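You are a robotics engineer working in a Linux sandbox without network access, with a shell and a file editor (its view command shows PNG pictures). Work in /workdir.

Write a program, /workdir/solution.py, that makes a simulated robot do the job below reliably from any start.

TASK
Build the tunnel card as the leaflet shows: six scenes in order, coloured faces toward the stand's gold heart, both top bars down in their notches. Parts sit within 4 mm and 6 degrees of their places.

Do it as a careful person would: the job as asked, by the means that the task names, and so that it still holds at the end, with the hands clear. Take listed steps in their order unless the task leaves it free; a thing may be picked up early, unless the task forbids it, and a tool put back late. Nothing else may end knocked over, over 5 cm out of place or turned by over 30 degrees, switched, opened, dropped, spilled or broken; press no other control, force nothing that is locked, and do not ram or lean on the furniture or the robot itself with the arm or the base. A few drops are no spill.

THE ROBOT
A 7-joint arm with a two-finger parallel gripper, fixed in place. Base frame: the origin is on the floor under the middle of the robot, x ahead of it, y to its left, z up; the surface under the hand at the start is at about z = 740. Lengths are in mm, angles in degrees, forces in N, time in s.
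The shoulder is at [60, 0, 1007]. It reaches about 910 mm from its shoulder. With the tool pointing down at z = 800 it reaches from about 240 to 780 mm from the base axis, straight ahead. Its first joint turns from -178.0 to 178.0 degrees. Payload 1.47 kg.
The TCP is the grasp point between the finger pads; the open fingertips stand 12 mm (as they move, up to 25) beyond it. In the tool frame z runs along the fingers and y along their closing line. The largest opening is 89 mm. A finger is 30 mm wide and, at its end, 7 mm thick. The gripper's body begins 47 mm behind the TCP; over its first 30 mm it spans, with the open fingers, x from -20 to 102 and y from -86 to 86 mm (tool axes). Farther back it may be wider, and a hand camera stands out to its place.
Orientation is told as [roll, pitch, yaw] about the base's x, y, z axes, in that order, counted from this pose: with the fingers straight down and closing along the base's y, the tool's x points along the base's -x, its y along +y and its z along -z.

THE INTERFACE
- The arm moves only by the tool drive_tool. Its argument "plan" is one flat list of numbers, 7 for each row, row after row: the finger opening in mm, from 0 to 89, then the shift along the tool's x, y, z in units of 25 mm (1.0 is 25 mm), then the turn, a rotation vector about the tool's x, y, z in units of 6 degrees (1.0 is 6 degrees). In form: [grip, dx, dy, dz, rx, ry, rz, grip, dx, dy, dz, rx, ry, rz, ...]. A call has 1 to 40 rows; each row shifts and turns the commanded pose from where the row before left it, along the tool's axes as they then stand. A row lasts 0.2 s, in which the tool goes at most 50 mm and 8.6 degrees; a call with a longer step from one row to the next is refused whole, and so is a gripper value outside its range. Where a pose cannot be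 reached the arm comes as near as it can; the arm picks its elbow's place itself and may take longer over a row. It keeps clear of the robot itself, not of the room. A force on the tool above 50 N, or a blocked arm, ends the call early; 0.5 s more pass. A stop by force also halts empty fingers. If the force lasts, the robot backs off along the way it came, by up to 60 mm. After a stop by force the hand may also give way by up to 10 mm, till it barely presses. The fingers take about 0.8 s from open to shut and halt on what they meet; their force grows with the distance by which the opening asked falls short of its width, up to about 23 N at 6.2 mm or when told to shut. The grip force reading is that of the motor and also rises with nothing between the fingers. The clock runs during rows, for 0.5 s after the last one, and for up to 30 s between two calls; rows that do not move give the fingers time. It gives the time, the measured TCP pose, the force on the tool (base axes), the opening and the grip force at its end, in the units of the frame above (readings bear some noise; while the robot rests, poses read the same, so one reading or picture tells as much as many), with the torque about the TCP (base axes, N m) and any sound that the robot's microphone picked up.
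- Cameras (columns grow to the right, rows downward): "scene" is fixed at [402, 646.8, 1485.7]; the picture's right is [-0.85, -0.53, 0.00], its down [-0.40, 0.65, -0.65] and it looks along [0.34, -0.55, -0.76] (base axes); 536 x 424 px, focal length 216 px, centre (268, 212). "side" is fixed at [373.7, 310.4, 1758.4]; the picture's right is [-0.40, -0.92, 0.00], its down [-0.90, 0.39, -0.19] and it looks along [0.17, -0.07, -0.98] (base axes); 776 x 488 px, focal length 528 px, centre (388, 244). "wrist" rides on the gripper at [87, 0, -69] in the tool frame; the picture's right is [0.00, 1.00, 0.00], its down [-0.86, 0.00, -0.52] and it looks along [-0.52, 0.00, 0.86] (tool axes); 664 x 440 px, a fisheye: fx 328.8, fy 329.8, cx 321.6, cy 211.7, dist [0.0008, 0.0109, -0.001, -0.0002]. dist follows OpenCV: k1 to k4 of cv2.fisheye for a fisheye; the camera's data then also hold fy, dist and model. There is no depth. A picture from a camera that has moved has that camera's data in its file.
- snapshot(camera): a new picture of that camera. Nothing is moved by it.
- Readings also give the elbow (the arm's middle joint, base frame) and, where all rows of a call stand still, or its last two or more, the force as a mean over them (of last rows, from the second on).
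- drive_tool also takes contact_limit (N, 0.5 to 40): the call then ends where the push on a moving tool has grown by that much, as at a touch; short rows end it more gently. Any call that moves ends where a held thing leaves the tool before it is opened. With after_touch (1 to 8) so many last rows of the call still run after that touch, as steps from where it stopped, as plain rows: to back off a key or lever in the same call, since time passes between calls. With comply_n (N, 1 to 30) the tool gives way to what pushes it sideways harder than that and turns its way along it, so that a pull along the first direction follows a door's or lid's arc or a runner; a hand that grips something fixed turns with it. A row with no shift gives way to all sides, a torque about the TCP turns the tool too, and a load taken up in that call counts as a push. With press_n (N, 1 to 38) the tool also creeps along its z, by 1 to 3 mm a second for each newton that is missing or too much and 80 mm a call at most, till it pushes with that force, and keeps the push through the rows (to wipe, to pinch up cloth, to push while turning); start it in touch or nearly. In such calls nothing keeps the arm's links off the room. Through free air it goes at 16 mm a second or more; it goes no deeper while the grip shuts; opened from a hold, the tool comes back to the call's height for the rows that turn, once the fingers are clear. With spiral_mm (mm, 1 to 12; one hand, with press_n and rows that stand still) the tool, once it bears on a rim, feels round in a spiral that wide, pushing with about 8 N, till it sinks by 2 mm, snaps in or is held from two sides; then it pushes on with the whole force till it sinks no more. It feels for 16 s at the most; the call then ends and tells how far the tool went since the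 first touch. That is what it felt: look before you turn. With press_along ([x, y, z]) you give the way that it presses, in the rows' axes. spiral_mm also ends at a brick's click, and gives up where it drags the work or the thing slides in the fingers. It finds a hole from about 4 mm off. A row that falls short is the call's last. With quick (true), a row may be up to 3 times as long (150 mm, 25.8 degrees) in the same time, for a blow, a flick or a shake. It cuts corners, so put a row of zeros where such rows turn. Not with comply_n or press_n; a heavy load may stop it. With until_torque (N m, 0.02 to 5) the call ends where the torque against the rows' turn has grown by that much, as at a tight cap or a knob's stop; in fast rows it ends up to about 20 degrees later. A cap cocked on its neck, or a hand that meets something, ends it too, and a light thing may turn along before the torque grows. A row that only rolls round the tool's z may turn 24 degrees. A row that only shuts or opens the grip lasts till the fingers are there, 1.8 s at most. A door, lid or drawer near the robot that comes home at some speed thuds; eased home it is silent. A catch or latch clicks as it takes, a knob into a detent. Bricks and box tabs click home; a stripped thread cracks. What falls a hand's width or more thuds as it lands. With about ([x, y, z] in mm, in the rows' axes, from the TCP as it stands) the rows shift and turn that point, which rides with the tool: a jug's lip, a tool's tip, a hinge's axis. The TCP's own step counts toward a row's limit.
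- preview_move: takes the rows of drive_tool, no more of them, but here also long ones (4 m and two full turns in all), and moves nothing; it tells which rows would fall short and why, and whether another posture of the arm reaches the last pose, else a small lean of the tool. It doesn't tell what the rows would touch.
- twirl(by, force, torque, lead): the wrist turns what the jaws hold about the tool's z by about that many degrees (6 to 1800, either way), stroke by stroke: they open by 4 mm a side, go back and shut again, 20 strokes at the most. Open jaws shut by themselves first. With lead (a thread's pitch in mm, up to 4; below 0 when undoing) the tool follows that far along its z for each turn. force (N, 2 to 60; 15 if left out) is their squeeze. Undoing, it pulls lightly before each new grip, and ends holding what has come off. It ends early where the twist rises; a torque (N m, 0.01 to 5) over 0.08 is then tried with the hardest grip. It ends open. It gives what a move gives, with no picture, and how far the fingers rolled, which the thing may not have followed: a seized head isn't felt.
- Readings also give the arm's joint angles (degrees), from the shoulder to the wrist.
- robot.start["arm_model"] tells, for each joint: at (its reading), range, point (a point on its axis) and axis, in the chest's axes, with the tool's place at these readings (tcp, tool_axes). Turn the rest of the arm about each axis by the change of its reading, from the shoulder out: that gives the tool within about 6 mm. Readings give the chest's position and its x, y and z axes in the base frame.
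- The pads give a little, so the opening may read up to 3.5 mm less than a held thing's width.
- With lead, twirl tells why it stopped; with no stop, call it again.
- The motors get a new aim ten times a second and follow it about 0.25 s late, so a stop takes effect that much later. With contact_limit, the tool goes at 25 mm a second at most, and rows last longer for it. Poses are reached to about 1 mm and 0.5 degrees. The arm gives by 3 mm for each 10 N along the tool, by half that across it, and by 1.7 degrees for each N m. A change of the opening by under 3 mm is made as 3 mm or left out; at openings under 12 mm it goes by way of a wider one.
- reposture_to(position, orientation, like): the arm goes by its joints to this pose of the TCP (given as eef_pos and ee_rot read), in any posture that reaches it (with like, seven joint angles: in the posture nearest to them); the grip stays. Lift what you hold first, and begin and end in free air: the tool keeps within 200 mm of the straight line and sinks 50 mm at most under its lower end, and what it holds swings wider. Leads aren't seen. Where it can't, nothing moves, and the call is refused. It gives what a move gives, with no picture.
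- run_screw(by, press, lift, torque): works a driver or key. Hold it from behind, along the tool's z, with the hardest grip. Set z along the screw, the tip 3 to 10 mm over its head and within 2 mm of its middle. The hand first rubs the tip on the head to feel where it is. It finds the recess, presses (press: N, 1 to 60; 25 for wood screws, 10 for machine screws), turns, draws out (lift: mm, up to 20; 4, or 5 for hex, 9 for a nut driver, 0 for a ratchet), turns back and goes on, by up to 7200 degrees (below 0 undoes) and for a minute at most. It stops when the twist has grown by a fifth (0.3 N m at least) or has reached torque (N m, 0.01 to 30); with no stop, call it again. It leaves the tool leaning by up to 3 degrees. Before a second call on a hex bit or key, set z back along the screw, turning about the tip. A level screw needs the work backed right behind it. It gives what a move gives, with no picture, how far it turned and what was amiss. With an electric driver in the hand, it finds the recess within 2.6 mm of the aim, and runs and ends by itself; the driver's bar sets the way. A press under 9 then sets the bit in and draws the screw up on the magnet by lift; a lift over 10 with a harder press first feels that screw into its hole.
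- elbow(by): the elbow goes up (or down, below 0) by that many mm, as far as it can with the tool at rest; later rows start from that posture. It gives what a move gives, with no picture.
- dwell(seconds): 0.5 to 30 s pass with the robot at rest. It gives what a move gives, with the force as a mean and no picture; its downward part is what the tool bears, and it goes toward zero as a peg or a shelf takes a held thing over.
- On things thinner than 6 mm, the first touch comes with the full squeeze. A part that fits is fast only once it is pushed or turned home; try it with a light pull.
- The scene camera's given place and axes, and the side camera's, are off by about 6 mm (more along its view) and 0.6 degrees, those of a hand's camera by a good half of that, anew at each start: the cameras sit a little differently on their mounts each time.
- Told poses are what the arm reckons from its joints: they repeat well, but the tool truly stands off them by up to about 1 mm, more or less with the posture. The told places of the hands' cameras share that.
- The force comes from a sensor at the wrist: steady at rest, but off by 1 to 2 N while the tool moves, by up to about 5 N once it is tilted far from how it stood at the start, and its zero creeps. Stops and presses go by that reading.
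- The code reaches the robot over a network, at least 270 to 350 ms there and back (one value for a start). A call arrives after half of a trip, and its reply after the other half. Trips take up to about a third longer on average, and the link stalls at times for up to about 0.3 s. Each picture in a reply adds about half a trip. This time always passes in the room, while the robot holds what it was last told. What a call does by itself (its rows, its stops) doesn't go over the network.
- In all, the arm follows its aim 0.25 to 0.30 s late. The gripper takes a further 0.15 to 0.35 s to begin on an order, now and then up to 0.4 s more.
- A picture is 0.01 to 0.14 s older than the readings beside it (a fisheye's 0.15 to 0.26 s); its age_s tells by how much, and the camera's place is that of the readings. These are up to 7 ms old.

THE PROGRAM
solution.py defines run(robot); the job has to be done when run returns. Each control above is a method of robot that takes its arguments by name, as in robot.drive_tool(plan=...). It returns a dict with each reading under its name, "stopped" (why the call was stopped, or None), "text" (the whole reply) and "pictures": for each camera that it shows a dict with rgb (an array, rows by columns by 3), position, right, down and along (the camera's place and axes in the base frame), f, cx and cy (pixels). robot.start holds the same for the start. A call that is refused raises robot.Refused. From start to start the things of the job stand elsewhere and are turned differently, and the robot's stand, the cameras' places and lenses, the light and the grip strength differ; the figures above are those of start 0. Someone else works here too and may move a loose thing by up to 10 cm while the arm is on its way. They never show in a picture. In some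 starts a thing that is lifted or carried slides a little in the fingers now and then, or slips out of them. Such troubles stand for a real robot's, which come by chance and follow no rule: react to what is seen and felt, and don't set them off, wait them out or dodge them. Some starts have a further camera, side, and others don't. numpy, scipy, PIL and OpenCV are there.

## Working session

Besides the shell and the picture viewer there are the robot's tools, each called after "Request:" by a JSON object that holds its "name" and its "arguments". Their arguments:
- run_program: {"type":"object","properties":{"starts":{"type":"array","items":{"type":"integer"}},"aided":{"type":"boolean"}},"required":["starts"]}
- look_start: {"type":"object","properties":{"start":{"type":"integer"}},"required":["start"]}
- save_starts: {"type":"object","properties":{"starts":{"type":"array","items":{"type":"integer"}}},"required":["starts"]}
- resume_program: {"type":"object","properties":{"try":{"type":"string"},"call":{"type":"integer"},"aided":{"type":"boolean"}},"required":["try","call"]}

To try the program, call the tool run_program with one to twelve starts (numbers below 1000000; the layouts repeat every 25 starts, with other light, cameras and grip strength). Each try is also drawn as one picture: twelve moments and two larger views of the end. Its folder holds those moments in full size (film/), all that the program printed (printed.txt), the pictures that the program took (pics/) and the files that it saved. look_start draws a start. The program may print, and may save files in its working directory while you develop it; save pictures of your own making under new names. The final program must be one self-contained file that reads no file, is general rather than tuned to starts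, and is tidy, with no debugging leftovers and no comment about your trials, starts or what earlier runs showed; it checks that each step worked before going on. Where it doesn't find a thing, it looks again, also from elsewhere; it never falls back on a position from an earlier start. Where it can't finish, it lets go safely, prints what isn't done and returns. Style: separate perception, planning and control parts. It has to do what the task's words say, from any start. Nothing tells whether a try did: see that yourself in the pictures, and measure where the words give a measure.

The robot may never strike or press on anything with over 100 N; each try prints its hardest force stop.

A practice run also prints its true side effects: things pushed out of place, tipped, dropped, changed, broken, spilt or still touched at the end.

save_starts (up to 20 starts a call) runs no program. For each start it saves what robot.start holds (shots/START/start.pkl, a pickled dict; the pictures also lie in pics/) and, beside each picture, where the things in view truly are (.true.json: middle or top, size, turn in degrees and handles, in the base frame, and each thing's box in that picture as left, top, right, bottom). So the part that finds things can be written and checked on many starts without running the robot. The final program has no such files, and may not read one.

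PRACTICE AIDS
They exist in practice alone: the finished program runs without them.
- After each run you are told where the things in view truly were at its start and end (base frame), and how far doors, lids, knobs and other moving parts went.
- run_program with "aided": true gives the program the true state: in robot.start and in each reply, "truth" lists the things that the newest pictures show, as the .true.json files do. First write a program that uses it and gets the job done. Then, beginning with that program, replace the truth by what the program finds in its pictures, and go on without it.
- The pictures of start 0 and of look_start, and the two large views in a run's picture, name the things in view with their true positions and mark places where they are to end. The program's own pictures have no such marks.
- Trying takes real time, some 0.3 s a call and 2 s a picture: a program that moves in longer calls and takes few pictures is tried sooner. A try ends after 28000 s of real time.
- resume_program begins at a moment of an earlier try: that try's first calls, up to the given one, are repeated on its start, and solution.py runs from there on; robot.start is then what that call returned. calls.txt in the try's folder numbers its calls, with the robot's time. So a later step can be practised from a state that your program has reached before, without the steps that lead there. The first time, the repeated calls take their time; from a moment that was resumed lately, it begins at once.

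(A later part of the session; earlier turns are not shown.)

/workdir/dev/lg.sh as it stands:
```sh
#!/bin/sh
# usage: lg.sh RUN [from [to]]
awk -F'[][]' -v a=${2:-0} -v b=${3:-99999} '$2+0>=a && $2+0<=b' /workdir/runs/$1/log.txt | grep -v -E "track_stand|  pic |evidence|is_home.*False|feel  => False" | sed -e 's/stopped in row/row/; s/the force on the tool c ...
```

```bash
cd /workdir && sed -n 1,290p src/5_control.py
```

```text
# ======================================================================================
# Control
# ======================================================================================

MOST_STEPS, MOST_PUT_BACKS, MOST_DEAD_ENDS = 36, 6, 3        # for one part
SHUT = 0.8                                # fingers that are closer than this hold nothing


class Setback(Exception):
    """A step did not work, and the scene has to be looked at again."""


class Arm:
    """The arm with its gripper and its hand camera."""

    def __init__(self, robot):
        self.robot, self.kinematics, self.mount = robot, Kinematics(robot.start), np.eye(4)
        self._read(robot.start)
        self.aim, self.opening = self.pose, self.width
        self.tool_in_camera = inv(Picture(robot.start["pictures"]["wrist"]).told) @ self.pose

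    def _read(self, reply):
        tilt = Rotation.from_euler("xyz", reply["ee_rot"], degrees=True).as_matrix()
        self.pose = frame(reply["eef_pos"], tilt) @ TOOL_DOWN
        self.width, self.joints = reply["gripper_width"], reply["joint angles"]

    def _rows(self, poses):
        steps = [inv(before) @ pose for before, pose in zip([self.aim] + poses, poses)]
        return [float(value) for step in steps
                for value in (self.opening, *step[:3, 3] / 25, *rotation_vector(step[:3, :3]) / 6)]

    def _path(self, waypoints, step, angle):
        return [pose for start, goal in zip([self.aim, *waypoints], waypoints)
                for pose in interpolate(start, goal, step, angle)]

    def _drive(self, poses, **options):
        for first in range(0, len(poses), 40):
            rows = poses[first:first + 40]
            reply = self.robot.drive_tool(plan=self._rows(rows), **options)
            self._read(reply)
            self.aim = self.pose if reply["stopped"] else rows[-1]
            if reply["stopped"]:
                return reply["stopped"]
        return None

    def move(self, *waypoints, step=30.0, **options):
        """Goes through the waypoints by steps of this length, and tells why it stopped early, if it did."""
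        stop = self._drive(self._path(waypoints, step, min(7.0, step)) + [waypoints[-1]], **options)
        distance, angle = difference(self.pose, self.aim)
        if distance > 6 or angle > 4:
            self.aim = self.pose
            return "the arm fell short"
        # The next move makes up for half of the error: all of it would feed the joints' friction back as noise.
        self.aim = halfway(self.aim, self.pose)
        return stop

    def reaches(self, *waypoints):
        return "would fall short" not in self.robot.preview_move(plan=self._rows(self._path(waypoints, 500, 90)))

    def settle(self, goal):
        """Creeps up on a pose close by."""
        for _ in range(4):
            distance, angle = difference(self.pose, goal)
            if (distance < 0.7 and angle < 0.35) or self.move(goal, step=5):
                break

    def set_opening(self, opening):
        if opening != self.opening:
            self.opening = opening
            self._drive([self.aim])

    def rest(self, seconds):
        self._read(self.robot.dwell(seconds=seconds))

    def reposture(self, pose):
        """Goes to a pose by the joints, elbow up."""
        angles = Rotation.from_matrix((pose @ TOOL_DOWN)[:3, :3]).as_euler("xyz", degrees=True)
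        self._read(self.robot.reposture_to(position=pose[:3, 3].tolist(), orientation=angles.tolist(),
                                           like=self.kinematics.elbow_up(pose).tolist()))
        self.aim = self.pose

    def tuck_elbow(self):
        """Undoes the twist that the upper arm gathers on its way, which would swing the elbow into the room."""
        if abs(self.joints[2]) > 22:
            with suppress(self.robot.Refused):
                self.reposture(self.aim)

    def picture(self):
        """A picture taken at rest; the tool's pose is read from it, so that the two match."""
        self.rest(0.5)
        shot = self.robot.snapshot(camera="wrist")["pictures"]["wrist"]
        picture = Picture(shot, self.mount, (finger_shape(self.width) + GRIPPER_BODY).placed(self.pose))
        self.pose = picture.told @ self.tool_in_camera
        return picture


class Hand:
    """Moves the tool among the things, with or without a part in its fingers."""

    def __init__(self, arm, planner):
        self.arm, self.planner = arm, planner
        self.part = None          # the part that is held
        self.hold = None          # its pose in the tool frame
        self.grip = None

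    def load(self):
        shape = hand_shape(self.arm.width)
        return shape if self.part is None else shape + self.part.shape.placed(self.hold)

    def picture(self):
        """A picture in which what is held counts as part of the hand; it also shows how a bar hangs by now."""
        picture = self.arm.picture()
        if self.part is not None:
            if not self.part.is_card and suits_seat(self.grip):
                self.hold = inv(self.arm.pose) @ fit_held_bar(picture, self.part, self.arm.pose @ self.hold)
            picture.hand += self.part.shape.placed(self.arm.pose @ self.hold)
        return picture

    def check_hold(self, stop=None):
        """Tells whether the part has moved in the fingers, and raises a setback if it is gone."""
        if self.part is not None and (self.arm.width < SHUT or "left the tool" in (stop or "")):
            self.arm.rest(1.5)
            if self.arm.width < SHUT:
                self.part = None
                raise Setback("it slipped out of the fingers")
            return True
        return False

    def feel(self, *waypoints, step=2.0, **options):
        """Goes on until a touch, and tells whether there was one."""
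        options = options or {"contact_limit": 7}
        stop = self.arm.move(*waypoints, step=step, **options)
        if self.check_hold(stop):
            return self.feel(*waypoints[-1:], step=step, **options)
        return stop is not None

    def move(self, *waypoints, step=25.0, **options):
        stop = self.arm.move(*waypoints, step=step, **options)
        if self.check_hold(stop):
            raise Setback("it moved in the fingers")
        if stop:
            raise Setback("the hand was held up on its way")

    def travel(self, goal):
        """Goes up, over everything and down to a pose."""
        route = self.planner.route(self.arm.aim, goal, self.load())
        if not self.arm.reaches(*route, goal):
            raise Setback("the way is out of reach")
        if difference(self.arm.aim, route[0])[0] > 1:
            self.move(route[0])
        if self.part is None:
            self.arm.tuck_elbow()
        self.move(*route[1:])
        if difference(route[-1], goal)[0] > 1:
            self.move(goal, step=5, contact_limit=8)

    def look(self, spot, heading, lean, distance):
        """A picture of a spot in a list, which is empty if no such view can be reached."""
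        view = self.planner.viewpoint(spot, heading, np.array(lean, float), distance, self.load())
        if view is None or not self.arm.reaches(*self.planner.route(self.arm.aim, view, self.load()), view):
            return []
        self.travel(view)
        return [self.picture()]

    def grasp(self, part, transfer):
        grip, pick = transfer.grip, transfer.pick
        before = backed_off(pick, grip.depth + 12)
        self.arm.set_opening(grip.opening)
        self.travel(before)
        self.arm.settle(before)
        if not is_clasp(grip):
            self.feel(pick, step=4)
        elif self.feel(backed_off(pick, 4), backed_off(pick, -2.5), contact_limit=3):
            # The fingertips have found what the bar lies on; they come forward as they shut.
            self.move(backed_off(self.arm.aim, fingertip(grip.width) - fingertip(grip.opening) + 0.3), step=3)
        short = carry(inv(self.arm.pose), pick[:3, 3])
        if short[2] > 0.4 * grip.depth:
            self.move(before, step=8)
            raise Setback("the fingers met something before they were round it")
        self.arm.set_opening(0)
        self.arm.rest(0.5)
        too_wide = self.arm.width > grip.width + (1.0 if part.is_card else 2.5) and not is_scoop(grip)
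        if too_wide or self.arm.width < max(SHUT, grip.width - 3):
            self.withdraw(grip.opening, grip.depth + 12)
            raise Setback("the fingers did not get hold of it alone")
        self.part, self.grip, self.hold = part, grip, shift(short[0], 0, short[2]) @ inv(grip.in_part)

    def lift(self, way_out):
        """Draws the part out gently, first by this shift and then upward, and raises it over everything."""
        if way_out.any():
            self.feel(shift(*way_out) @ self.arm.aim, step=4)
        top = self.planner.above_all(self.arm.aim, self.load(), 15)
        self.move(raised(self.arm.aim, 25), step=8)
        self.move(max(top, self.arm.aim, key=lambda pose: pose[2, 3]), step=20)
        if abs(self.arm.width - self.grip.width) > 3:
            raise Setback("it sits askew in the fingers")

    def slide(self, poses):
        """Sets the shut fingertips down at the first pose, and draws them along the others, pressing on what they met."""
        self.arm.set_opening(0)
        self.travel(raised(poses[0], 20))
        touched = self.feel(raised(poses[0], -10), contact_limit=3)
        options = dict(press_n=5, press_along=(-poses[0][2, :3]).tolist()) if touched else dict(contact_limit=5)
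        self.feel(*[raised(pose, (self.arm.aim - poses[0])[2, 3]) for pose in poses], step=6, **options)
        self.move(raised(self.arm.aim, 25), step=8)

    def withdraw(self, opening, distance):
        self.arm.set_opening(opening)
        self.arm.rest(0.5)
        self.move(backed_off(self.arm.aim, distance), step=8)

    def let_go(self):
        part, self.part = self.part, None
        part.pose = self.arm.pose @ self.hold
        self.withdraw(self.grip.width + RELEASE_PLAY, self.grip.depth + 20)


class Builder:
    """Does the job step by step, and checks each step."""

    def __init__(self, robot):
        self.robot, self.scene, self.arm = robot, Scene(), Arm(robot)
        self.planner = Planner(self.scene, self.arm.kinematics)
        self.hand = Hand(self.arm, self.planner)
        self.corner_offset = None     # how the held card's corner showed when it was gripped
        self.search_pictures = []     # those of the last search
        self.failed = []              # tool poses that were tried on a fallen part
        self.put_backs = 0            # how often the part in work was put back after a slide
        self.dead_ends = 0            # and how often no way to go on with it was found

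    # ---- Looking

    def find_board(self):
        pictures = [Picture(shot) for shot in self.robot.start["pictures"].values()]
        for direction in (30, 0, 60, -30):
            if find_board(pictures)[0] <= 25:
                break
            self.arm.reposture(turn(z=direction) @ tool_at((420, 0, 1150), 130))
            pictures += [self.hand.picture(), Picture(self.robot.snapshot(camera="scene")["pictures"]["scene"])]
        error, pose = find_board(pictures)
        if error > 60:
            raise Setback("the board with the kit is not seen")
        self.scene.set_board(pose)

    def overview(self, *offsets):
        """Pictures from high up, at these offsets along the board."""
        pictures = []
        for offset in offsets:
            spot = carry(self.scene.board.pose, (20, offset, 20))
            pictures += self.hand.look(spot, bearing(spot) + 125, -15 * self.scene.board.pose[:2, 0], 320)
        return pictures

    def views_of_stand(self):
        stand = self.scene.stand.pose
        return [picture for heading, lean in ((90, (0, 0)), (90, (0, -28)), (0, (-28, 0)), (0, (0, 0)), (-90, (0, 0)))
                for picture in self.hand.look(carry(stand, (0, 0, 20)), bearing(stand[:3, 3]) + heading, lean, 160)]

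    def survey(self):
        """Finds the board, the stand and the cards, and calibrates the hand camera on them."""
        scene = self.scene
        self.find_board()
        scene.lay_out()
        scene.stand.pose = scene.board.pose
        self.arm.reposture(tool_at(carry(scene.board.pose, (-60, 0, 330)), bearing(scene.board.pose[:3, 3]) + 125))
        self.arm.set_opening(0)
        wide = self.overview(0, -200, 200)
        fit = search_stand(scene, wide)
        if fit is None:
            raise Setback("the stand is not seen")
        scene.set_stand(fit.pose)
        close = self.views_of_stand()
        self.arm.mount = calibrate(scene, wide + close)
        fits = [track_stand(scene, [picture], scene.stand.pose) for picture in close + wide[:1]]
        if not all(is_sound(fit) and difference(fit.pose, scene.stand.pose)[0] < 1.5 for fit in fits):
            raise Setback("the views of the stand do not agree")
        if not shows_heart(scene, wide + close, scene.stand.pose):
            scene.set_stand(scene.stand.pose @ turn(z=180))
            if not shows_heart(scene, wide + close, scene.stand.pose):
                raise Setback("the stand's heart is not seen")
        scene.lay_out()
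        identify_cards(scene, wide)

    def find_stand(self):
        if not any(update_stand(self.scene, self.overview(offset)) for offset in (0, -120, 120)):
            raise Setback("the stand is not seen")

    def confirm(self, part):
        """Looks at a part that is expected upright, and tells whether it is there."""
        if part.pose is None or angle_between(part.pose[:3, 1], Z) > 10:
            return False
```

```bash
cd /workdir && sed -n 290,600p src/5_control.py; cat dev/hooks.py dev/drop.py; cat dev/lf.sh
```

```text
            return False
        pictures = []
        for lean in (22, 38 if part.is_card else -22):
            spot = carry(part.pose, (0, part.half[1] / 3, 0))
            front = part.pose[:2, 2] * -np.sign(part.pose[:2, 2] @ spot[:2])
            heading = (bearing(front) + 180 - bearing(spot)) % 180 - 90 + bearing(spot)
            pictures += self.hand.look(spot, heading, lean * front, part.half[1] + 95)
            update_stand(self.scene, pictures[-1:])
            if part.seated and lean == 22:
                continue
            fit = fit_standing(self.scene, part, pictures)
            if is_sound(fit, doubt=1.5):
                part.pose = fit.pose
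                return True
        return False

    def views_around(self, spot, offset):
        views = [(heading, turn(z=heading)[:2, 0] * 15) for heading in bearing(spot) + offset + np.array([-105, -10, 105])]
        views.append((bearing(spot) + offset + 90, -unit(spot[:2]) * 35))
        return [picture for heading, lean in views for picture in self.hand.look(spot, heading, lean, 170)]

    def search(self, part):
        """Finds a part that may lie or lean anywhere."""
        believed, part.pose, part.seated, part.verified = part.pose, None, False, False
        wide = self.search_pictures = self.overview(200, 0, -200)
        update_stand(self.scene, wide)
        # What does not show from above may be hidden among the cards in the racks or in the stand.
        hideouts = [carry(self.scene.board.pose, (RACK_SLOTS[1], y, 50)) for y in RACKS]
        for spot in [find_roughly(self.scene, part, wide), *hideouts, carry(self.scene.stand.pose, (0, 0, 70))]:
            for offset in (0, 35, -35):
                if spot is None:
                    break
                close = self.views_around(spot, offset)
                fit = fit_anyhow(self.scene, part, close)
                if is_sound(fit, hits=60):
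                    part.pose, self.search_pictures = fit.pose, wide + close
                    return
                spot = None if fit is None else fit.pose[:3, 3]
        part.pose = believed
        self.dead_ends += 1
        raise Setback("it is not seen well enough")

    def locate(self, part):
        """Finds a part, and notes whether it is in its seat."""
        if not self.confirm(part):
            self.search(part)
        part.seated = part.verified = self.is_home(part)
        if part.seated:
            part.pose = self.scene.stand.pose @ part.seat

    def is_home(self, part):
        return any(distance < 3 and angle < 4.5
                   for distance, angle in (difference(part.pose, seat.pose) for seat in seats(self.scene, part)))

    def see_corner(self, picture):
        """The held card's pose as believed, and where its outer corner is seen and expected."""
        card, pose = self.hand.part, self.arm.pose @ self.hand.hold
        return pose, find_held_corner(picture, card, pose), picture.project(carry(pose, outer_corner(picture, card, pose)))

    def note_corner(self, hidden):
        """Notes how a card just gripped shows in the picture, to tell later whether it has slid."""
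        self.corner_offset = None
        if self.hand.part.is_card and not is_scoop(self.hand.grip) and not hidden:
            _, seen, expected = self.see_corner(self.hand.picture())
            if seen is not None and abs(seen[1] - expected[1]) < 12:
                self.corner_offset = seen - expected

    def held_pose(self, picture, spread):
        """The held card's pose as a picture shows it, and by how many pixels that differs from the belief."""
        pose, seen, expected = self.see_corner(picture)
        if seen is None:
            return pose, 0.0
        pivot = carry(inv(self.hand.hold), (0, 0, 15))
        return (fit_held(picture, self.hand.part, pose, seen - self.corner_offset, spread, pivot),
                abs((seen - self.corner_offset - expected)[1]))

    def has_slid_far(self):
        if self.corner_offset is None:
            return False
        pose, moved = self.held_pose(self.hand.picture(), SINKING_SPREAD)
        return moved > 2.2 and not 0 < (self.arm.pose @ self.hand.hold - pose)[2, 3] < 12

    # ---- Handling

    def choose_transfer(self, part, away_from=None):
        """The best transfer that the arm can make and that has not failed before; None if there is none."""
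        planned = TransferPlanner(self.planner, part, away_from=away_from).transfers(straightened(part))
        untried = (transfer for transfer in planned if not self.has_failed(transfer.pick))
        for transfer in islice(untried, 25):
            hand = hand_shape(transfer.grip.opening)
            before = backed_off(transfer.pick, transfer.grip.depth + 12)
            goal = transfer.place.pose @ transfer.grip.in_part
            load = hand + part.shape.placed(inv(transfer.grip.in_part))
            if self.arm.reaches(*self.planner.route(self.arm.aim, before, hand), before, transfer.pick,
                                *self.planner.route(transfer.pick, goal, load), goal):
                return transfer
        return None

    def has_failed(self, pose):
        return any(distance < 12 and angle < 12 for distance, angle in (difference(pose, other) for other in self.failed))

    def hover_over(self, place):
        """Brings the held part over a place, and gives the place as it is by then: the stand may have moved."""
        hand, scene = self.hand, self.scene
        if place.fitting not in (GROOVE, NOTCHES):
            hand.travel(raised(place.pose @ inv(hand.hold), place.fitting.hover))
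            return place
        seat, seen = inv(scene.stand.pose) @ place.pose, False
        for _ in range(8):
            stand = scene.stand.pose
            hover = raised(stand @ seat @ inv(hand.hold), place.fitting.hover)
            low = norm((self.arm.aim - hover)[:2, 3]) < 8 and difference(self.arm.aim, hover)[1] < 4
            if low:
                hand.move(hover, step=5, contact_limit=8)
            else:
                hand.travel(self.planner.route(self.arm.aim, hover, hand.load())[-1])
            picture = hand.picture()
            if self.corner_offset is not None:
                hand.hold = inv(self.arm.pose) @ self.held_pose(picture, HELD_SPREAD)[0]
            if not update_stand(scene, [picture]) and not seen:
                self.find_stand()
                seen = True
            elif low and difference(stand, scene.stand.pose)[0] < 4:
                return place._replace(pose=scene.stand.pose @ seat)
        raise Setback("the stand does not keep still")

    def put(self, part, place):
        """Lowers the held part into a place and lets go once it is in."""
        fitting, heights = place.fitting, []
        for along, across in fitting.offsets:
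            if not heights or fitting in (GROOVE, NOTCHES):
                place = self.hover_over(place)
            goal = place.pose @ shift(along, 0, across) @ inv(self.hand.hold)
            self.arm.settle(raised(goal, fitting.hover))
            touched = self.hand.feel(raised(goal, fitting.stop))
            heights.append((self.arm.pose - goal)[2, 3])
            is_in = not touched or heights[-1] < max(fitting.depth - 6, max(heights) - 0.65 * fitting.depth)
            # A bar that has sunk in the fingers comes to rest early, at whatever offset.
            has_sunk = fitting is NOTCHES and len(heights) == len(fitting.offsets) and heights[-1] < min(heights) + 1.5
            if is_in or has_sunk:
                self.hand.let_go()
                part.pose, part.seated = place.pose, fitting in (GROOVE, NOTCHES)
                return
            self.hand.move(raised(self.arm.aim, max(fitting.hover - heights[-1], 10)), step=8)
        # A touch above the rim shows that the part hangs lower than believed.
        self.hand.hold = inv(self.arm.pose) @ raised(self.arm.pose @ self.hand.hold, min(fitting.depth - max(heights), 0))
        raise Setback("it does not go into its place")

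    def carry_out(self, part, transfer):
        origin, way_out = part.pose, unhooking(self.scene, part)
        self.failed.append(transfer.pick)
        self.hand.grasp(part, transfer)
        if suits_seat(transfer.grip):
            self.failed.pop()
        self.note_corner(hidden=part.seated or part.boxes.gap(self.scene.stand.boxes) < 0)
        part.pose, part.seated = None, False
        try:
            self.hand.lift(way_out)
            if self.put_backs < MOST_PUT_BACKS and not way_out.any() and self.has_slid_far():
                self.put_backs += 1
                self.hand.feel(raised(transfer.pick, -5), step=3)
                self.hand.let_go()
                raise Setback("it slid in the fingers and was put back")
        except Setback:
            part.pose = origin if self.hand.part is None else None
            raise
        self.put(part, transfer.place)

    def free_hand(self):
        """Puts down what the hand still holds, as gently as it can."""
        part = self.hand.part
        if part is None:
            return
        try:
            grip = self.hand.grip._replace(in_part=inv(self.hand.hold))
            best = TransferPlanner(self.planner, part).best_place(grip, self.arm.aim)
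            if best is not None:
                self.put(part, best[1])
        except Setback:
            pass
        if self.hand.part is not None:
            self.hand.feel(raised(self.arm.aim, self.scene.level - self.arm.aim[2, 3]), step=4)
            self.hand.let_go()

    def clear_way_to(self, part):
        """Puts a waiting part out of the way of a fallen one, and tells whether there was one to move."""
        blocker = find_blocker(self.planner, part)
        if blocker is None:
            return False
        self.locate(blocker)
        transfer = self.choose_transfer(blocker, away_from=part)
        if transfer is not None:
            self.carry_out(blocker, transfer)
            self.locate(blocker)
        return transfer is not None

    def drag(self, part):
        """Slides a part that offers no grip toward where it will."""
        untried = (poses for poses in drags(self.planner, part) if not self.has_failed(poses[0]))
        for poses in islice(untried, 25):
            before = raised(poses[0], 20)
            if self.arm.reaches(*self.planner.route(self.arm.aim, before, hand_shape(0)), *poses):
                self.failed.append(poses[0])
                self.hand.slide(poses)
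                part.pose = None
                return
        self.dead_ends += 1
        raise Setback("no way to take it is found")

    def advance(self, part):
        """Looks where the part is, and takes the next step toward its seat unless it is there."""
        self.free_hand()
        self.search_pictures = []
        found = self.attempt(part.name, self.locate, part)
        # A part that has gone astray may have taken others with it.
        for other in misplaced(self.scene, self.search_pictures):
            if other is not part:
                self.locate(other)
        if part.seated or not found:
            return
        transfer = self.choose_transfer(part)
        if transfer is not None:
            self.carry_out(part, transfer)
        elif not self.clear_way_to(part):
            self.drag(part)

    # ---- The job

    def attempt(self, subject, step, *arguments):
        """Runs a step, and tells whether it went without a setback."""
        try:
            step(*arguments)
            return True
        except (Setback, self.robot.Refused) as setback:
            print(f"{subject}: {setback}")
            return False

    def install(self, part):
        """Works on a part until it is seen in its seat; tells whether it is."""
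        self.failed, self.put_backs, self.dead_ends = [], 0, 0
        for _ in range(MOST_STEPS):
            self.attempt(part.name, self.advance, part)
            if part.verified or self.dead_ends >= MOST_DEAD_ENDS:
                break
        return part.verified

    def build(self):
        if any(self.attempt("survey", self.survey) for _ in range(3)):
            # The second round is for a part that has been knocked out of its seat again.
            for part in 2 * self.scene.parts:
                if not (part.verified or self.install(part)):
                    break

    def finish(self):
        """Leaves the hand empty and clear of the work."""
        self.attempt("letting go", self.free_hand)
        if self.scene.stand.pose is not None:
            self.attempt("leaving", self.overview, 0)


def run(robot):
    builder = Builder(robot)
    for phase in (builder.build, builder.finish):
        try:
            phase()
        except Exception as error:
            print(f"Stopped early: {error!r}")
    missing = [part.name for part in builder.scene.parts if not part.verified]
    print("Not in its seat: " + ", ".join(missing) if missing else "The tunnel card is built.")


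# ---------------- practice hooks (never part of the final program)
import pickle as _pk, builtins as _bi, traceback as _tb, time as _tm
np.set_printoptions(suppress=True, legacy='1.25', linewidth=200, precision=1)
_LOG = open('log.txt', 'w'); _ELB = open('elbow.txt', 'w'); _S = {'n': 0, 't': 0, 'truth': None}
def log(*a): _bi.print(f"[{_S['t']:6.1f}]", *a, file=_LOG, flush=True)
def print(*a): log('PRINT', *a); _bi.print(*a)
def _six(T): return None if T is None else np.r_[T[:3, 3], rotation_vector(T[:3, :3])]
_read0 = Arm._read
def _read(self, reply):
    _read0(self, reply); _S['t'] = reply['time']; _S['truth'] = reply.get('truth') or _S['truth']
    _bi.print(reply['time'], *stance(self.pose).round(1), *reply['elbow'], *reply['joint angles'], file=_ELB, flush=True)
    if reply.get('stopped'): log('  stop', stance(self.pose), reply['stopped'][:70], reply['contact_force'], 'w', self.width)
Arm._read = _read
def _picture(self):
    self.rest(0.5); r = self.robot.snapshot(camera='wrist'); shot = r['pictures']['wrist']; _S['n'] += 1
    pic = Picture(shot, self.mount, (finger_shape(self.width) + GRIPPER_BODY).placed(self.pose)); pic.n = _S['n']; self.pose = pic.told @ self.tool_in_camera
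    sc = _S['b'].scene
    state = {b.name: (b.pose, getattr(b, 'seated', None)) for b in [sc.board, sc.stand] + sc.parts}
    if SAVE: _pk.dump(dict(shot=shot, mount=self.mount, hand=(pic.hand.centre, pic.hand.axes, pic.hand.half), tool=self.pose, state=state, truth=r.get('truth'), hold=_S['b'].hand.hold), open(f"p{_S['n']:03d}.pkl", 'wb'))
    log('  pic', _S['n'], stance(self.pose)); return pic
Arm.picture = _picture
def _fmt(v):
    if isinstance(v, Fit): return f"Fit({_six(v.pose)} hits {v.hits} miss {v.misses} doubt {v.doubt[:3].max():.2f})"
    if isinstance(v, Transfer): return f"T(depth {v.grip.depth:.0f} open {v.grip.opening:.0f} scoop {difference(v.grip.in_part, v.grip.at_pick)[1]:.0f} at {v.grip.in_part[:2, 3]} pick {stance(v.pick)} -> hover {v.place.fitting.hover} {_six(v.place.pose)})"
    if isinstance(v, Body): return v.name
    if isinstance(v, np.ndarray) and v.shape == (4, 4): return str(_six(v))
    if isinstance(v, (list, tuple)): return '[' + ','.join(_fmt(x) for x in v[:6]) + ']'
    if isinstance(v, Picture): return f"p{getattr(v, 'n', '')}"
    if isinstance(v, (Scene, Builder, Hand, Arm, Planner, Boxes)): return ''
    if isinstance(v, float): return f"{v:.1f}"
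    return str(v)[:60]
def _trace(owner, name, args=True):
    f = owner[name] if isinstance(owner, dict) else getattr(owner, name)
    def g(*a, **k):
        t = _tm.process_time(); r = f(*a, **k)
        log(name, ' '.join(_fmt(x) for x in a if not isinstance(x, (np.ndarray, Transfer, Place))) if args else '', '=>', _fmt(r), f"({_tm.process_time() - t:.1f}s)" if _tm.process_time() - t > 2 else ''); return r
    if isinstance(owner, dict): owner[name] = g
    else: setattr(owner, name, g)
for _n in ('track_stand', 'search_stand', 'fit_standing', 'fit_anyhow', 'calibrate', 'find_roughly', 'face_evidence', 'notch_evidence', 'find_blocker', 'misplaced', 'unhooking', 'fit_held_bar'): _trace(globals(), _n)
for _n in ('choose_transfer', 'held_pose', 'is_home'): _trace(Builder, _n)
_trace(Hand, 'feel', False)
_rep0 = Arm.reposture
def _rep(self, pose): j = self.joints; _rep0(self, pose); log('  pic-less reposture', np.round(j), '->', np.round(self.joints), difference(self.pose, pose))
Arm.reposture = _rep
_slide0 = Hand.slide
def _slide(self, poses): log('slide', stance(poses[0]), '->', stance(poses[-1])[:3]); _slide0(self, poses)
Hand.slide = _slide
_drive0 = Arm._drive
def _drive(self, poses, **o):
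    r = _drive0(self, poses, **o)
    if VERBOSE: log('    drive', len(poses), 'err', (self.pose - poses[-1])[:3, 3].round(2), rotation_vector(self.pose[:3, :3] @ poses[-1][:3, :3].T).round(2), 'w', self.width)
    return r
Arm._drive = _drive
VERBOSE = False
_init0 = Builder.__init__
def _init(self, robot): _S['b'] = self; _init0(self, robot)
Builder.__init__ = _init
_build0 = Builder.build
def _build(self):
    try: _build0(self)
    except Exception as e: log(_tb.format_exc()); raise
Builder.build = _build
SAVE = True
_grasp0 = Hand.grasp
def _grasp(self, part, transfer):
    try: _grasp0(self, part, transfer)
    finally: log('grasp width', self.arm.width)
Hand.grasp = _grasp

# practice only: opens the fingers on the way, to exercise the recovery
DROP_SEED, DROP_COUNT, DROP_FROM = 2, 3, range(8)
_init1 = Builder.__init__
def _init(self, robot):
    _init1(self, robot)
    rng = _S['rng'] = np.random.default_rng([DROP_SEED, int(np.asarray(robot.start['pictures']['wrist']['rgb']).sum())])
    _S['drops'] = [self.scene.parts[k].name for k in rng.choice(list(DROP_FROM), DROP_COUNT, replace=False)]
    gone = [(), ('side',), ('side', 'scene')][rng.integers(3)]
    for name in gone: robot.start['pictures'].pop(name, None)
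    log('PRINT plan', _S['drops'], gone)
Builder.__init__ = _init
_drive1 = Arm._drive
def _drive(self, poses, **o):
    part = _S['b'].hand.part if hasattr(_S['b'], 'hand') else None
    if part is not None and part.name in _S.get('drops', ()) and len(poses) > 4 and (norm((poses[-1] - self.aim)[:2, 3]) > 50 and _S['rng'].random() < 0.75 or norm((poses[-1] - self.aim)[:3, 3]) > 60 and _S['rng'].random() < (0.3 if poses[-1][2, 3] > self.aim[2, 3] else 1)):
        _S['drops'].remove(part.name); k = int(_S['rng'].integers(1, len(poses) - 1))
        r = _drive1(self, poses[:k], **o)
        if r: return r
        self.opening = 14; _drive1(self, poses[k:k + 2]); log('PRINT forced drop', part.name, stance(self.pose))
        self.rest(1.0); self.opening = 0; _drive1(self, [self.aim]); self.rest(0.5)
        return 'the held thing left the tool'
    return _drive1(self, poses, **o)
Arm._drive = _drive
#!/bin/sh
/workdir/dev/lg.sh $1 $2 $3 | grep -v -E "misplaced.*=> \[\]|pic-less|find_rough|feel => True|find_blocker|=> None|unhooking.*\[0\. 0\. 0\.\]" | cut -c1-165
```

```bash
cd /workdir && ls -d runs/029* tries/029* 2>/dev/null | head -3; ls; cat dev/lg.sh; cat dev/res.py; cat dev/mkresume.py
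```

```text
runs/029_start124
runs/029_start125
runs/029_start126
dev
mk.sh
pics
runs
shots
solution.py
src
start0
summ.py
#!/bin/sh
# usage: lg.sh RUN [from [to]]
awk -F'[][]' -v a=${2:-0} -v b=${3:-99999} '$2+0>=a && $2+0<=b' /workdir/runs/$1/log.txt | grep -v -E "track_stand|  pic |evidence|is_home.*False|feel  => False" | sed -e 's/stopped in row/row/; s/the force on the tool changed by as much as was aske*d*/touch/; s/; the commanded pose is *//; s/  */ /g' | cut -c1-190
import sys,glob,re
for d in sorted(glob.glob(f'/workdir/runs/{sys.argv[1]}_*'),key=lambda d:int(d.split('start')[1])):
    L=open(d+'/log.txt').read().splitlines()
    print(d.split('/')[-1],len([l for l in L if 'pic ' in l]),'pics', len([l for l in L if 'choose_tr' in l]),'transfers', len([l for l in L if l.split('] ')[-1].startswith('feel')]),'feels')
    for l in L:
        if 'PRINT' in l or 'Error' in l: print('   ',l[:150])
"""usage: mkresume.py RUN PICNO -> dev/resume.py that restores the state saved with that picture; prints the call number"""
import sys,pickle,numpy as np,re
run,n=sys.argv[1],int(sys.argv[2])
d=pickle.load(open(f'/workdir/runs/{run}/p{n:03d}.pkl','rb'))
st=pickle.load(open('/workdir/shots/0/start.pkl','rb'))
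L=lambda T: None if T is None else np.round(T,6).tolist()
state={k:(L(p),s) for k,(p,s) in d['state'].items()}
start={k:st[k] for k in ('arm_model','chest position','chest axes')}
open('/workdir/dev/resume.py','w').write(f'''
_STATE={state!r}
_START={start!r}
_kin0=Kinematics.__init__
Kinematics.__init__=lambda self,start:_kin0(self,_START)
def _survey(self):
    sc=self.scene; self.arm.mount=np.array({L(d['mount'])!r}); sc.set_board(np.array(_STATE['board'][0])); sc.stand.pose=np.array(_STATE['stand'][0])
    for p in sc.parts:
        T,s=_STATE[p.name]; p.pose=None if T is None else np.array(T); p.seated=p.verified=bool(s) and p.name not in {sys.argv[3:]!r}
Builder.survey=_survey
_install0=Builder.install
Builder.install=lambda self,part: part.verified or _install0(self,part)
''')
t=[float(l[1:7]) for l in open(f'/workdir/runs/{run}/log.txt') if re.search(rf'pic {n} ',l)][0]
print(t,[l.strip() for l in open(f'/workdir/runs/{run}/calls.txt') if abs(float(l.split()[1])-t)<1.5])
import os
if os.environ.get('ONLY'): open('/workdir/dev/resume.py','a').write(f"\n_install1=Builder.install\nBuilder.install=lambda self,part: (part.verified or _install1(self,part)) and part.name!={os.environ['ONLY']!r}\n")
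```

```bash
cd /workdir && dev/lf.sh 029_start135 200 420 | head -70
```

```text
[ 233.3] fit_anyhow mountain card [p23,p24,p25,p26] => Fit([ 509.9 417.8 771.1 126.2 -122.7 21. ] hits 582 miss 10 doubt 0.17) (2.8s)
[ 233.3] choose_transfer mountain card => T(depth 14 open 17 scoop 30 at [79.7 60.2] pick [451.9 340.8 787.8 144.3 -45.5 -36. ] -> hover 40 [561.7 416. 800.8 69.3 -6
[ 260.9] grasp width 8.7
[ 285.8] stop [561.9 337.2 861.8 89.9 0.1 -44.9] row 24: touch [0.2, 0.0, 0.1] w 1.9
[ 297.7] fit_standing mountain card [p27] => Fit([561.7 419.8 801. 69.2 -69.5 -69.4] hits 121 miss 1 doubt 0.46) 
[ 297.7] PRINT mountain card: no way to take it is found
[ 322.0] fit_standing mountain card [p28] => Fit([561.4 419.5 801.1 69.2 -69.4 -69.3] hits 95 miss 1 doubt 0.46) 
[ 322.0] choose_transfer mountain card => T(depth 34 open 20 scoop 0 at [ 0. 43.3] pick [561.4 419.5 844.4 89.9 0. 0.1] -> hover 44 [665.6 190.9 822.8 69.3 -69.3 -69
[ 336.5] grasp width 1.6
[ 343.9] held_pose p30 => [[561.2 420.2 944.8 69.2 -69.4 -69.2],0.4] 
[ 351.6] held_pose p31 => [[664.8 192.1 957.4 69.3 -69.3 -69.3],0.8] 
[ 358.5] held_pose p32 => [[664.8 191.7 867. 69.2 -69.4 -69.2],0.7] 
[ 368.0] stop [664.9 191.4 866.5 90. -0. 0.1] row 27: touch [-0.2, 0.2, 0.6] w 1.6
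[ 383.4] fit_standing mountain card [p33,p34] => Fit([664.8 191.4 823.2 68.4 -70.2 -69. ] hits 146 miss 4 doubt 0.93) 
[ 383.4] is_home mountain card => True 
[ 393.4] fit_standing forest card [p35] => Fit([653.4 -34.1 800.8 67.6 -67.8 -70.4] hits 121 miss 1 doubt 0.46) 
[ 393.4] choose_transfer forest card => T(depth 34 open 20 scoop 0 at [ 0. 43.3] pick [651.5 -34.1 844.2 89.8 0. 0.1] -> hover 44 [643.8 190.9 822.8 69.2 -69.4 -69.4
[ 412.9] grasp width 1.6
```

```bash
cd /workdir && awk '$1>250 && $1<340' runs/029_start135/elbow.txt | cut -c1-170; grep -n -E "^ *[0-9]+ +(29[0-9]|3[0-2][0-9])\." runs/029_start135/calls.txt | cut -c1-150 | head -70; awk -F'[][]' '$2+0>=284 && $2+0<=325' runs/029_start135/log.txt | cut -c1-200
```

```text
254.1 433.0 327.8 801.2 144.4 -45.6 -36.2 81.0 261.7 1147.0 -85.2 -55.8 125.0 151.2 -10.4 -66.9 -57.3
255.4 434.4 326.9 801.1 144.4 -45.6 -36.2 81.9 261.9 1147.2 -85.5 -55.9 124.9 151.0 -10.7 -67.0 -57.2
257.9 451.9 341.4 787.4 144.4 -45.6 -36.2 92.9 268.8 1130.9 -88.1 -59.1 126.7 145.7 -10.3 -65.5 -55.9
259.5 451.9 341.5 788.6 144.4 -45.5 -36.5 95.0 268.1 1131.0 -88.4 -59.0 126.7 145.6 -10.5 -65.9 -55.8
260.9 451.8 341.5 788.4 144.4 -45.5 -36.5 93.9 269.0 1131.1 -88.4 -59.0 126.7 145.7 -10.4 -66.0 -55.8
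262.7 452.1 341.4 813.3 144.5 -45.4 -36.5 87.1 257.0 1155.0 -86.2 -54.3 122.8 147.6 -14.3 -63.6 -56.2
265.8 451.4 341.2 995.0 144.3 -45.4 -35.6 24.9 84.9 1290.1 -36.1 -19.9 64.6 149.7 -41.7 -28.4 -58.1
267.5 451.7 341.2 1011.8 144.1 -45.7 -35.6 19.0 73.0 1293.0 -28.9 -19.6 56.4 148.0 -47.7 -25.5 -53.6
271.6 561.8 337.5 1018.2 90.1 -0.2 -44.8 305.0 61.9 1164.9 12.1 48.0 10.8 49.0 -143.8 -71.1 99.9
277.4 561.0 335.5 900.3 90.1 -0.2 -44.8 313.1 47.1 1156.0 7.9 50.0 12.8 67.9 -139.3 -56.7 83.8
278.8 562.2 335.9 900.4 90.1 -0.2 -44.8 314.1 46.9 1154.9 8.0 50.3 12.7 67.3 -139.3 -56.9 83.9
280.1 561.3 336.7 901.0 90.0 0.0 -45.3 314.1 46.9 1154.9 7.8 50.4 12.9 67.4 -138.9 -57.0 83.8
285.8 561.9 337.2 861.8 89.9 0.1 -44.9 322.1 47.1 1140.2 7.6 53.5 12.7 69.1 -137.5 -53.9 79.8
287.4 561.9 337.2 861.8 89.9 0.1 -44.9 322.1 47.1 1140.2 7.6 53.5 12.7 69.1 -137.5 -54.0 79.8
288.8 561.9 337.2 861.8 89.9 0.1 -44.9 322.1 47.1 1140.2 7.6 53.5 12.7 69.1 -137.5 -54.0 79.8
290.9 561.3 312.3 886.1 89.9 0.1 -44.9 315.1 34.9 1156.9 5.3 49.7 12.1 71.6 -137.3 -56.5 79.1
293.1 560.5 313.1 934.3 89.9 0.1 -44.9 304.9 40.8 1171.9 7.4 46.4 9.8 68.1 -137.6 -61.5 84.1
296.3 506.5 416.4 954.5 89.6 -22.2 -0.2 244.1 215.2 1100.0 55.4 63.3 -34.6 24.0 -164.1 -79.7 132.9
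297.7 506.8 415.9 954.7 89.5 -22.2 -0.1 245.0 214.0 1099.9 55.3 63.3 -34.6 23.9 -164.0 -79.8 132.9
318.5 506.1 416.5 954.7 89.7 -22.2 -0.1 154.0 100.0 1271.0 45.7 17.3 2.2 102.3 -23.2 47.3 -28.0
320.6 506.4 419.8 955.5 89.7 -21.8 0.0 156.2 101.9 1270.1 45.8 17.9 2.4 101.1 -22.8 48.3 -28.4
322.0 506.4 419.7 955.5 89.7 -21.8 0.0 156.2 101.9 1270.1 45.8 17.9 2.4 101.2 -22.8 48.3 -28.4
324.8 506.4 419.7 955.5 89.7 -21.8 0.1 156.2 101.9 1270.1 45.8 17.9 2.4 101.2 -22.8 48.3 -28.4
327.1 562.2 419.7 930.6 90.0 -0.0 0.1 241.9 137.8 1198.0 35.6 40.1 6.9 66.2 -4.7 74.0 -47.8
330.1 561.7 419.4 890.1 90.0 -0.0 0.1 245.1 139.9 1193.0 35.4 41.1 6.9 71.1 -5.0 68.1 -47.5
333.5 561.9 419.9 844.4 90.0 -0.0 0.1 252.1 144.0 1182.9 35.3 43.7 6.9 74.5 -5.5 62.2 -47.2
335.2 561.8 420.0 844.5 90.0 -0.0 0.1 252.1 144.0 1182.9 35.3 43.7 6.9 74.5 -5.5 62.3 -47.2
336.5 561.8 419.9 844.5 90.0 -0.0 0.1 252.1 144.0 1182.9 35.3 43.7 6.9 74.5 -5.5 62.2 -47.2
337.8 561.9 419.9 844.5 90.0 -0.0 0.1 252.1 144.0 1182.9 35.3 43.7 6.9 74.5 -5.5 62.2 -47.2
186:186 290.9 s drive_tool
187:187 291.2 s preview_move
188:188 291.6 s preview_move
189:189 293.1 s drive_tool
190:190 296.3 s drive_tool
191:191 297.7 s dwell
192:192 298.0 s snapshot
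193:193 298.8 s preview_move
194:194 299.3 s preview_move
195:195 299.7 s preview_move
196:196 300.6 s preview_move
197:197 300.9 s preview_move
198:198 301.2 s preview_move
199:199 301.7 s preview_move
200:200 302.1 s preview_move
201:201 302.9 s preview_move
202:202 303.3 s preview_move
203:203 303.8 s preview_move
204:204 304.2 s preview_move
205:205 304.6 s preview_move
206:206 304.9 s preview_move
207:207 305.3 s preview_move
208:208 305.7 s preview_move
209:209 306.2 s preview_move
210:210 306.5 s preview_move
211:211 307.3 s preview_move
212:212 307.7 s preview_move
213:213 308.1 s preview_move
214:214 308.6 s preview_move
215:215 309.1 s preview_move
216:216 309.6 s preview_move
217:217 309.9 s preview_move
218:218 313.2 s preview_move
219:219 313.6 s preview_move
220:220 318.5 s reposture_to
221:221 320.6 s drive_tool
222:222 322.0 s dwell
223:223 322.4 s snapshot
224:224 323.3 s preview_move
225:225 324.8 s drive_tool
226:226 325.1 s preview_move
227:227 327.1 s drive_tool
[ 285.8]   stop [561.9 337.2 861.8  89.9   0.1 -44.9] stopped in row 24: the force on the tool changed by as much as was ask [0.2, 0.0, 0.1] w 1.9
[ 285.8] feel  => True 
[ 297.7]   pic 27 [506.6 416.3 954.8  89.5 -22.2  -0.2]
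[ 297.7] track_stand  [p27] => Fit([633.1 188.8 748.3  -0.    0.    0.2] hits 26 miss 0 doubt 0.66) 
[ 297.7] track_stand  [p27] => Fit([633.2 188.8 748.3  -0.    0.    0.2] hits 26 miss 0 doubt 0.66) 
[ 297.7] fit_standing  mountain card [p27] => Fit([561.7 419.8 801.   69.2 -69.5 -69.4] hits 121 miss 1 doubt 0.46) 
[ 297.7] is_home  mountain card => False 
[ 297.7] misplaced  [] => [] 
[ 297.7] choose_transfer  mountain card => None (2.9s)
[ 297.7] find_blocker  mountain card => None 
[ 297.7] PRINT mountain card: no way to take it is found
[ 318.5]   pic-less reposture [  55.   63.  -35.   24. -164.  -80.  133.] -> [ 46.  17.   2. 102. -23.  47. -28.] (0.45623097769359633, 0.16383057923624136)
[ 322.0]   pic 28 [505.8 420.  955.2  89.6 -21.8   0.1]
[ 322.0] track_stand  [p28] => Fit([633.  188.6 748.3  -0.    0.    0.2] hits 24 miss 0 doubt 0.66) 
[ 322.0] track_stand  [p28] => Fit([633.  188.6 748.3  -0.    0.    0.2] hits 24 miss 0 doubt 0.65) 
[ 322.0] fit_standing  mountain card [p28] => Fit([561.4 419.5 801.1  69.2 -69.4 -69.3] hits 95 miss 1 doubt 0.46) 
[ 322.0] is_home  mountain card => False 
[ 322.0] misplaced  [] => [] 
[ 322.0] choose_transfer  mountain card => T(depth 34 open 20 scoop 0 at [ 0.  43.3] pick [561.4 419.5 844.4  89.9   0.    0.1] -> hover 44 [665.6 190.9 822.8  69.3 -69.3 -69.3]) 
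[ 322.0] unhooking  mountain card => [0. 0. 0.] 
```

```bash
cd /workdir && dev/lf.sh 029_start129 660 800 | head -40; echo; dev/lf.sh 029_start126 840 960 | head -40; echo; dev/lf.sh 029_start133 800 1060 | head -50
```

```text
[ 690.2] fit_anyhow window card [p59,p60,p61,p62] => Fit([ 554.8 349.3 759.8 -138.6 99.5 -9.6] hits 495 miss 11 doubt 0.14) (3.0s)
[ 690.2] slide [637.2 309.4 798.3 90. -0. -0. ] -> [498.8 384.4 798.3]
[ 717.6] stop [637.9 309.3 793.7 90. -0.2 0.1] row 14: touch [0.5, 0.0, 0.6] w 0.0
[ 727.4] PRINT window card: the hand was held up on its way
[ 779.0] fit_anyhow window card [p66,p67,p68,p69] => Fit([ 521.2 384.3 760.9 -151.4 84.9 -9.7] hits 507 miss 7 doubt 0.16) (2.6s)
[ 779.0] slide [606.4 331.6 797.4 45. -0. -0. ] -> [501.6 376.6 797.4]

[ 857.3] fit_anyhow right bar [p78,p79,p80,p81] => Fit([562. 295.5 893.5 67. 125.4 78.1] hits 26 miss 126 doubt 0.82) 
[ 885.5] fit_anyhow right bar [p82,p83,p84,p85] => Fit([563. 289.7 915.2 1.6 39.2 146.1] hits 33 miss 158 doubt 0.61) 
[ 906.1] stop [ 590. 268. 1081.6 -17.7 9.1 -7.6] row 16: the held thing left the tool[-0.1, 0.4, -0.8] w 0.0
[ 906.1] PRINT right bar: the hand was held up on its way

[ 828.4] fit_anyhow cottage card [p79,p80,p81,p82] => Fit([640.9 388.3 843.2 -84.7 75.4 -43. ] hits 73 miss 135 doubt 0.69) (2.4s)
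[ 864.3] fit_anyhow cottage card [p83,p84,p85,p86] => Fit([658. 389.2 865.9 -92.3 84.7 -50.3] hits 108 miss 149 doubt 0.39) (2.7s)
[ 897.9] fit_anyhow cottage card [p87,p88,p89,p90] => Fit([ 663. 344.7 867.3 -124.7 8.2 -62.5] hits 29 miss 73 doubt 0.42) (2.3s)
[ 927.3] fit_anyhow cottage card [p91,p92,p93,p94] => Fit([644.9 382.5 853.8 -92.5 76.5 -34.2] hits 65 miss 136 doubt 0.53) 
[ 962.5] fit_anyhow cottage card [p95,p96,p97,p98] => Fit([659. 388. 868.4 -90.5 85.5 -49.2] hits 114 miss 132 doubt 0.36) (2.4s)
[ 962.5] PRINT cottage card: it is not seen well enough
[1013.8] fit_anyhow cottage card [p102,p103,p104,p105] => Fit([651.2 387. 842.5 95. 77.8 73.6] hits 118 miss 136 doubt 0.50) (2.2s)
[1043.2] fit_anyhow cottage card [p106,p107,p108,p109] => Fit([647.1 387.8 839.9 -92.2 80.5 -43.8] hits 57 miss 168 doubt 0.45) (2.1s)
```

```bash
cd /workdir && dev/lf.sh 029_start126 760 1100 | head -40; echo; dev/lf.sh 029_start133 700 800 | head; dev/lf.sh 029_start133 1040 1400 | head -40; cd dev; cat t16.py; python t16.py 029_start126 75 78 80 82 84 86; cp ../pics/a.png ../pics/b.png; python t16.py 029_start133 79 80 81 82 95 97
```

```text
[ 767.5] fit_anyhow right bar [p71,p72,p73,p74] => Fit([ 472.2 202.8 760.8 -107. 107.1 -34.3] hits 221 miss 6 doubt 0.16) (2.6s)
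[ 767.5] choose_transfer right bar => T(depth 5 open 46 scoop 15 at [0. 0.] pick [464.6 202.9 782.5 89.9 -20.4 0.1] -> hover 25 [ 606.9 65.1 767.9 -127.2 127.3 0. ])
[ 800.7] grasp width 19.6
[ 804.4] PRINT right bar: it slipped out of the fingers
[ 857.3] fit_anyhow right bar [p78,p79,p80,p81] => Fit([562. 295.5 893.5 67. 125.4 78.1] hits 26 miss 126 doubt 0.82) 
[ 885.5] fit_anyhow right bar [p82,p83,p84,p85] => Fit([563. 289.7 915.2 1.6 39.2 146.1] hits 33 miss 158 doubt 0.61) 
[ 906.1] stop [ 590. 268. 1081.6 -17.7 9.1 -7.6] row 16: the held thing left the tool[-0.1, 0.4, -0.8] w 0.0
[ 906.1] PRINT right bar: the hand was held up on its way
[ 960.3] fit_anyhow right bar [p90,p91,p92,p93] => Fit([463.4 303.6 752.7 174.7 -29.6 -0.5] hits 221 miss 0 doubt 0.20) (2.6s)
[ 960.3] choose_transfer right bar => T(depth 5 open 46 scoop 0 at [-22. 0.] pick [442.9 312. 775.5 -19.2 0.8 2.8] -> hover 25 [ 606.9 65.1 767.9 -127.2 127.3 0. ]) 
[ 991.8] stop [443.2 312.3 773.7 -19.1 0.4 2.8] row 12: touch [0.0, 0.2, -0.1] w 45.6
[ 995.9] grasp width 32.0
[1015.5] stop [607.5 87.4 792.1 -90.1 0.1 -0.2] row 17: touch [0.0, 0.1, -0.1] w 32.0
[1077.9] fit_anyhow right bar [p97,p98,p99,p100] => Fit([607.4 65.5 767.9 -0. 0. 89.9] hits 224 miss 0 doubt 0.14) (2.4s)
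[1077.9] choose_transfer right bar => T(depth 11 open 26 scoop 45 at [ 0. 30.1] pick [583.1 65.5 781.7 -90.1 -45. 0.1] -> hover 25 [481.9 65.2 764.9 69.3 -69.3 -69.3

[ 700.2] fit_anyhow cottage card [p63,p64,p65,p66] => Fit([637.4 386.2 859.3 -75.4 83.3 -45.2] hits 71 miss 240 doubt 0.88) 
[ 734.1] fit_anyhow cottage card [p67,p68,p69,p70] => Fit([657.9 389. 867.6 -89.5 83.7 -51.3] hits 110 miss 121 doubt 0.45) (2.6s)
[ 797.2] fit_anyhow cottage card [p75,p76,p77,p78] => Fit([628.4 409.6 884.6 15. 108.5 -12.6] hits 37 miss 186 doubt 0.46) (2.7s)
[1043.2] fit_anyhow cottage card [p106,p107,p108,p109] => Fit([647.1 387.8 839.9 -92.2 80.5 -43.8] hits 57 miss 168 doubt 0.45) (2.1s)
[1077.2] fit_anyhow cottage card [p110,p111,p112,p113] => Fit([658.7 389.1 866.1 -94.1 85.9 -48.3] hits 92 miss 154 doubt 0.48) (2.2s)
[1138.2] fit_anyhow cottage card [p118,p119,p120,p121] => Fit([629. 411.7 888.4 18.2 107.8 -8. ] hits 35 miss 195 doubt 0.62) (2.5s)
[1169.6] fit_anyhow cottage card [p122,p123,p124,p125] => Fit([648.2 393.7 814.3 79.4 -63.3 -75.8] hits 325 miss 27 doubt 0.22) (2.2s)
[1169.6] choose_transfer cottage card => T(depth 34 open 20 scoop 0 at [14.4 43.3] pick [650.2 371. 853.9 91.7 0.3 -11.4] -> hover 44 [637.3 238.2 823. 70.3 -67.6 -6
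[1189.6] grasp width 1.5
[1196.9] held_pose p127 => [[650.1 395. 942.3 78. -62.4 -76.6],0.5] 
[1203.3] held_pose p128 => [[638.5 236.7 949.6 70.3 -67.8 -67.6],0.3] 
[1209.7] held_pose p129 => [[636.8 237.7 866.6 70.4 -67.7 -67.7],0.3] 
[1216.2] stop [637.5 224.4 866.7 92.2 -0.1 0.4] row 26: touch [-0.5, 0.1, 0.3] w 1.5
[1231.3] fit_standing cottage card [p130,p131] => Fit([636.4 239. 824.1 70.1 -67.4 -67.8] hits 127 miss 6 doubt 1.09) 
[1231.3] is_home cottage card => True 
[1236.9] fit_standing garden card [p132] => Fit([564. 13.9 801.1 67.5 -67.8 -70.4] hits 94 miss 3 doubt 0.46) 
[1236.9] choose_transfer garden card => T(depth 34 open 20 scoop 0 at [ 0. 43.3] pick [561.9 14. 844.4 89.8 0. 0. ] -> hover 44 [615.3 237.2 823. 70.2 -67.8 -67.8]) 
[1252.9] grasp width 1.5
[1260.1] held_pose p134 => [[562.4 13.4 944. 69. -69.4 -69.4],0.3] 
[1266.6] held_pose p135 => [[615.5 236.7 958.5 70.1 -67.8 -67.9],0.4] 
[1273.4] held_pose p136 => [[616.1 236.9 867.4 70. -67.9 -67.8],0.9] 
[1283.6] stop [615. 236.7 866.7 92. 0.1 0.1] row 26: touch [0.0, -0.1, 0.4] w 1.5
[1298.6] fit_standing garden card [p137,p138] => Fit([614.1 237.5 823.5 70. -67.3 -68.2] hits 133 miss 4 doubt 1.08) 
[1298.6] is_home garden card => True 
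[1304.2] fit_standing window card [p139] => Fit([606. 463.9 801.1 70.6 -71. -68.5] hits 98 miss 1 doubt 0.47) 
[1304.2] choose_transfer window card => T(depth 30 open 20 scoop 0 at [-1.3 47.5] pick [607.9 465.3 848.7 89.7 -0.1 -15. ] -> hover 44 [593.2 236.4 823. 70.2 -67.8 -
[1324.0] grasp width 1.9
[1331.3] held_pose p141 => [[608.6 463.3 941.7 68.9 -69.5 -69.5],0.1] 
[1337.8] held_pose p142 => [[593.3 236.3 949.6 69.9 -67.9 -67.8],0.0] 
[1344.2] held_pose p143 => [[593.9 235.7 867.3 70.3 -68.1 -67.7],0.1] 
[1352.0] stop [593.1 237. 870.6 92. 0.7 -14.9] row 26: touch [0.8, -0.3, 0.1] w 1.9
[1368.6] fit_standing window card [p144,p145] => Fit([592.1 236.1 822.6 69.8 -67.3 -68.1] hits 132 miss 7 doubt 1.12) 
[1368.6] is_home window card => True 
[1377.2] fit_standing right bar [p146] => Fit([487.4 150.8 764.5 68.9 -69.1 -69.6] hits 48 miss 0 doubt 0.44) 
[1377.2] choose_transfer right bar => T(depth 22 open 24 scoop 0 at [ 0. 19.1] pick [487.3 150.8 783.5 89.9 0. 0. ] -> hover 42 [ 651. 193.2 872.5 2.3 -126.2 -126.2]
[1396.4] grasp width 5.9
exec(open('load.py').read())
ims=[]
for f in sys.argv[2:]:
    p=loadq('../runs/%s/p%03d.pkl'%(sys.argv[1],int(f)))
    im=p.rgb[...,::-1].astype(np.uint8).copy(); cv2.putText(im,f,(5,25),0,0.9,(255,255,255),2); ims.append(im)
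sheet(ims,3,sc=0.8)
```

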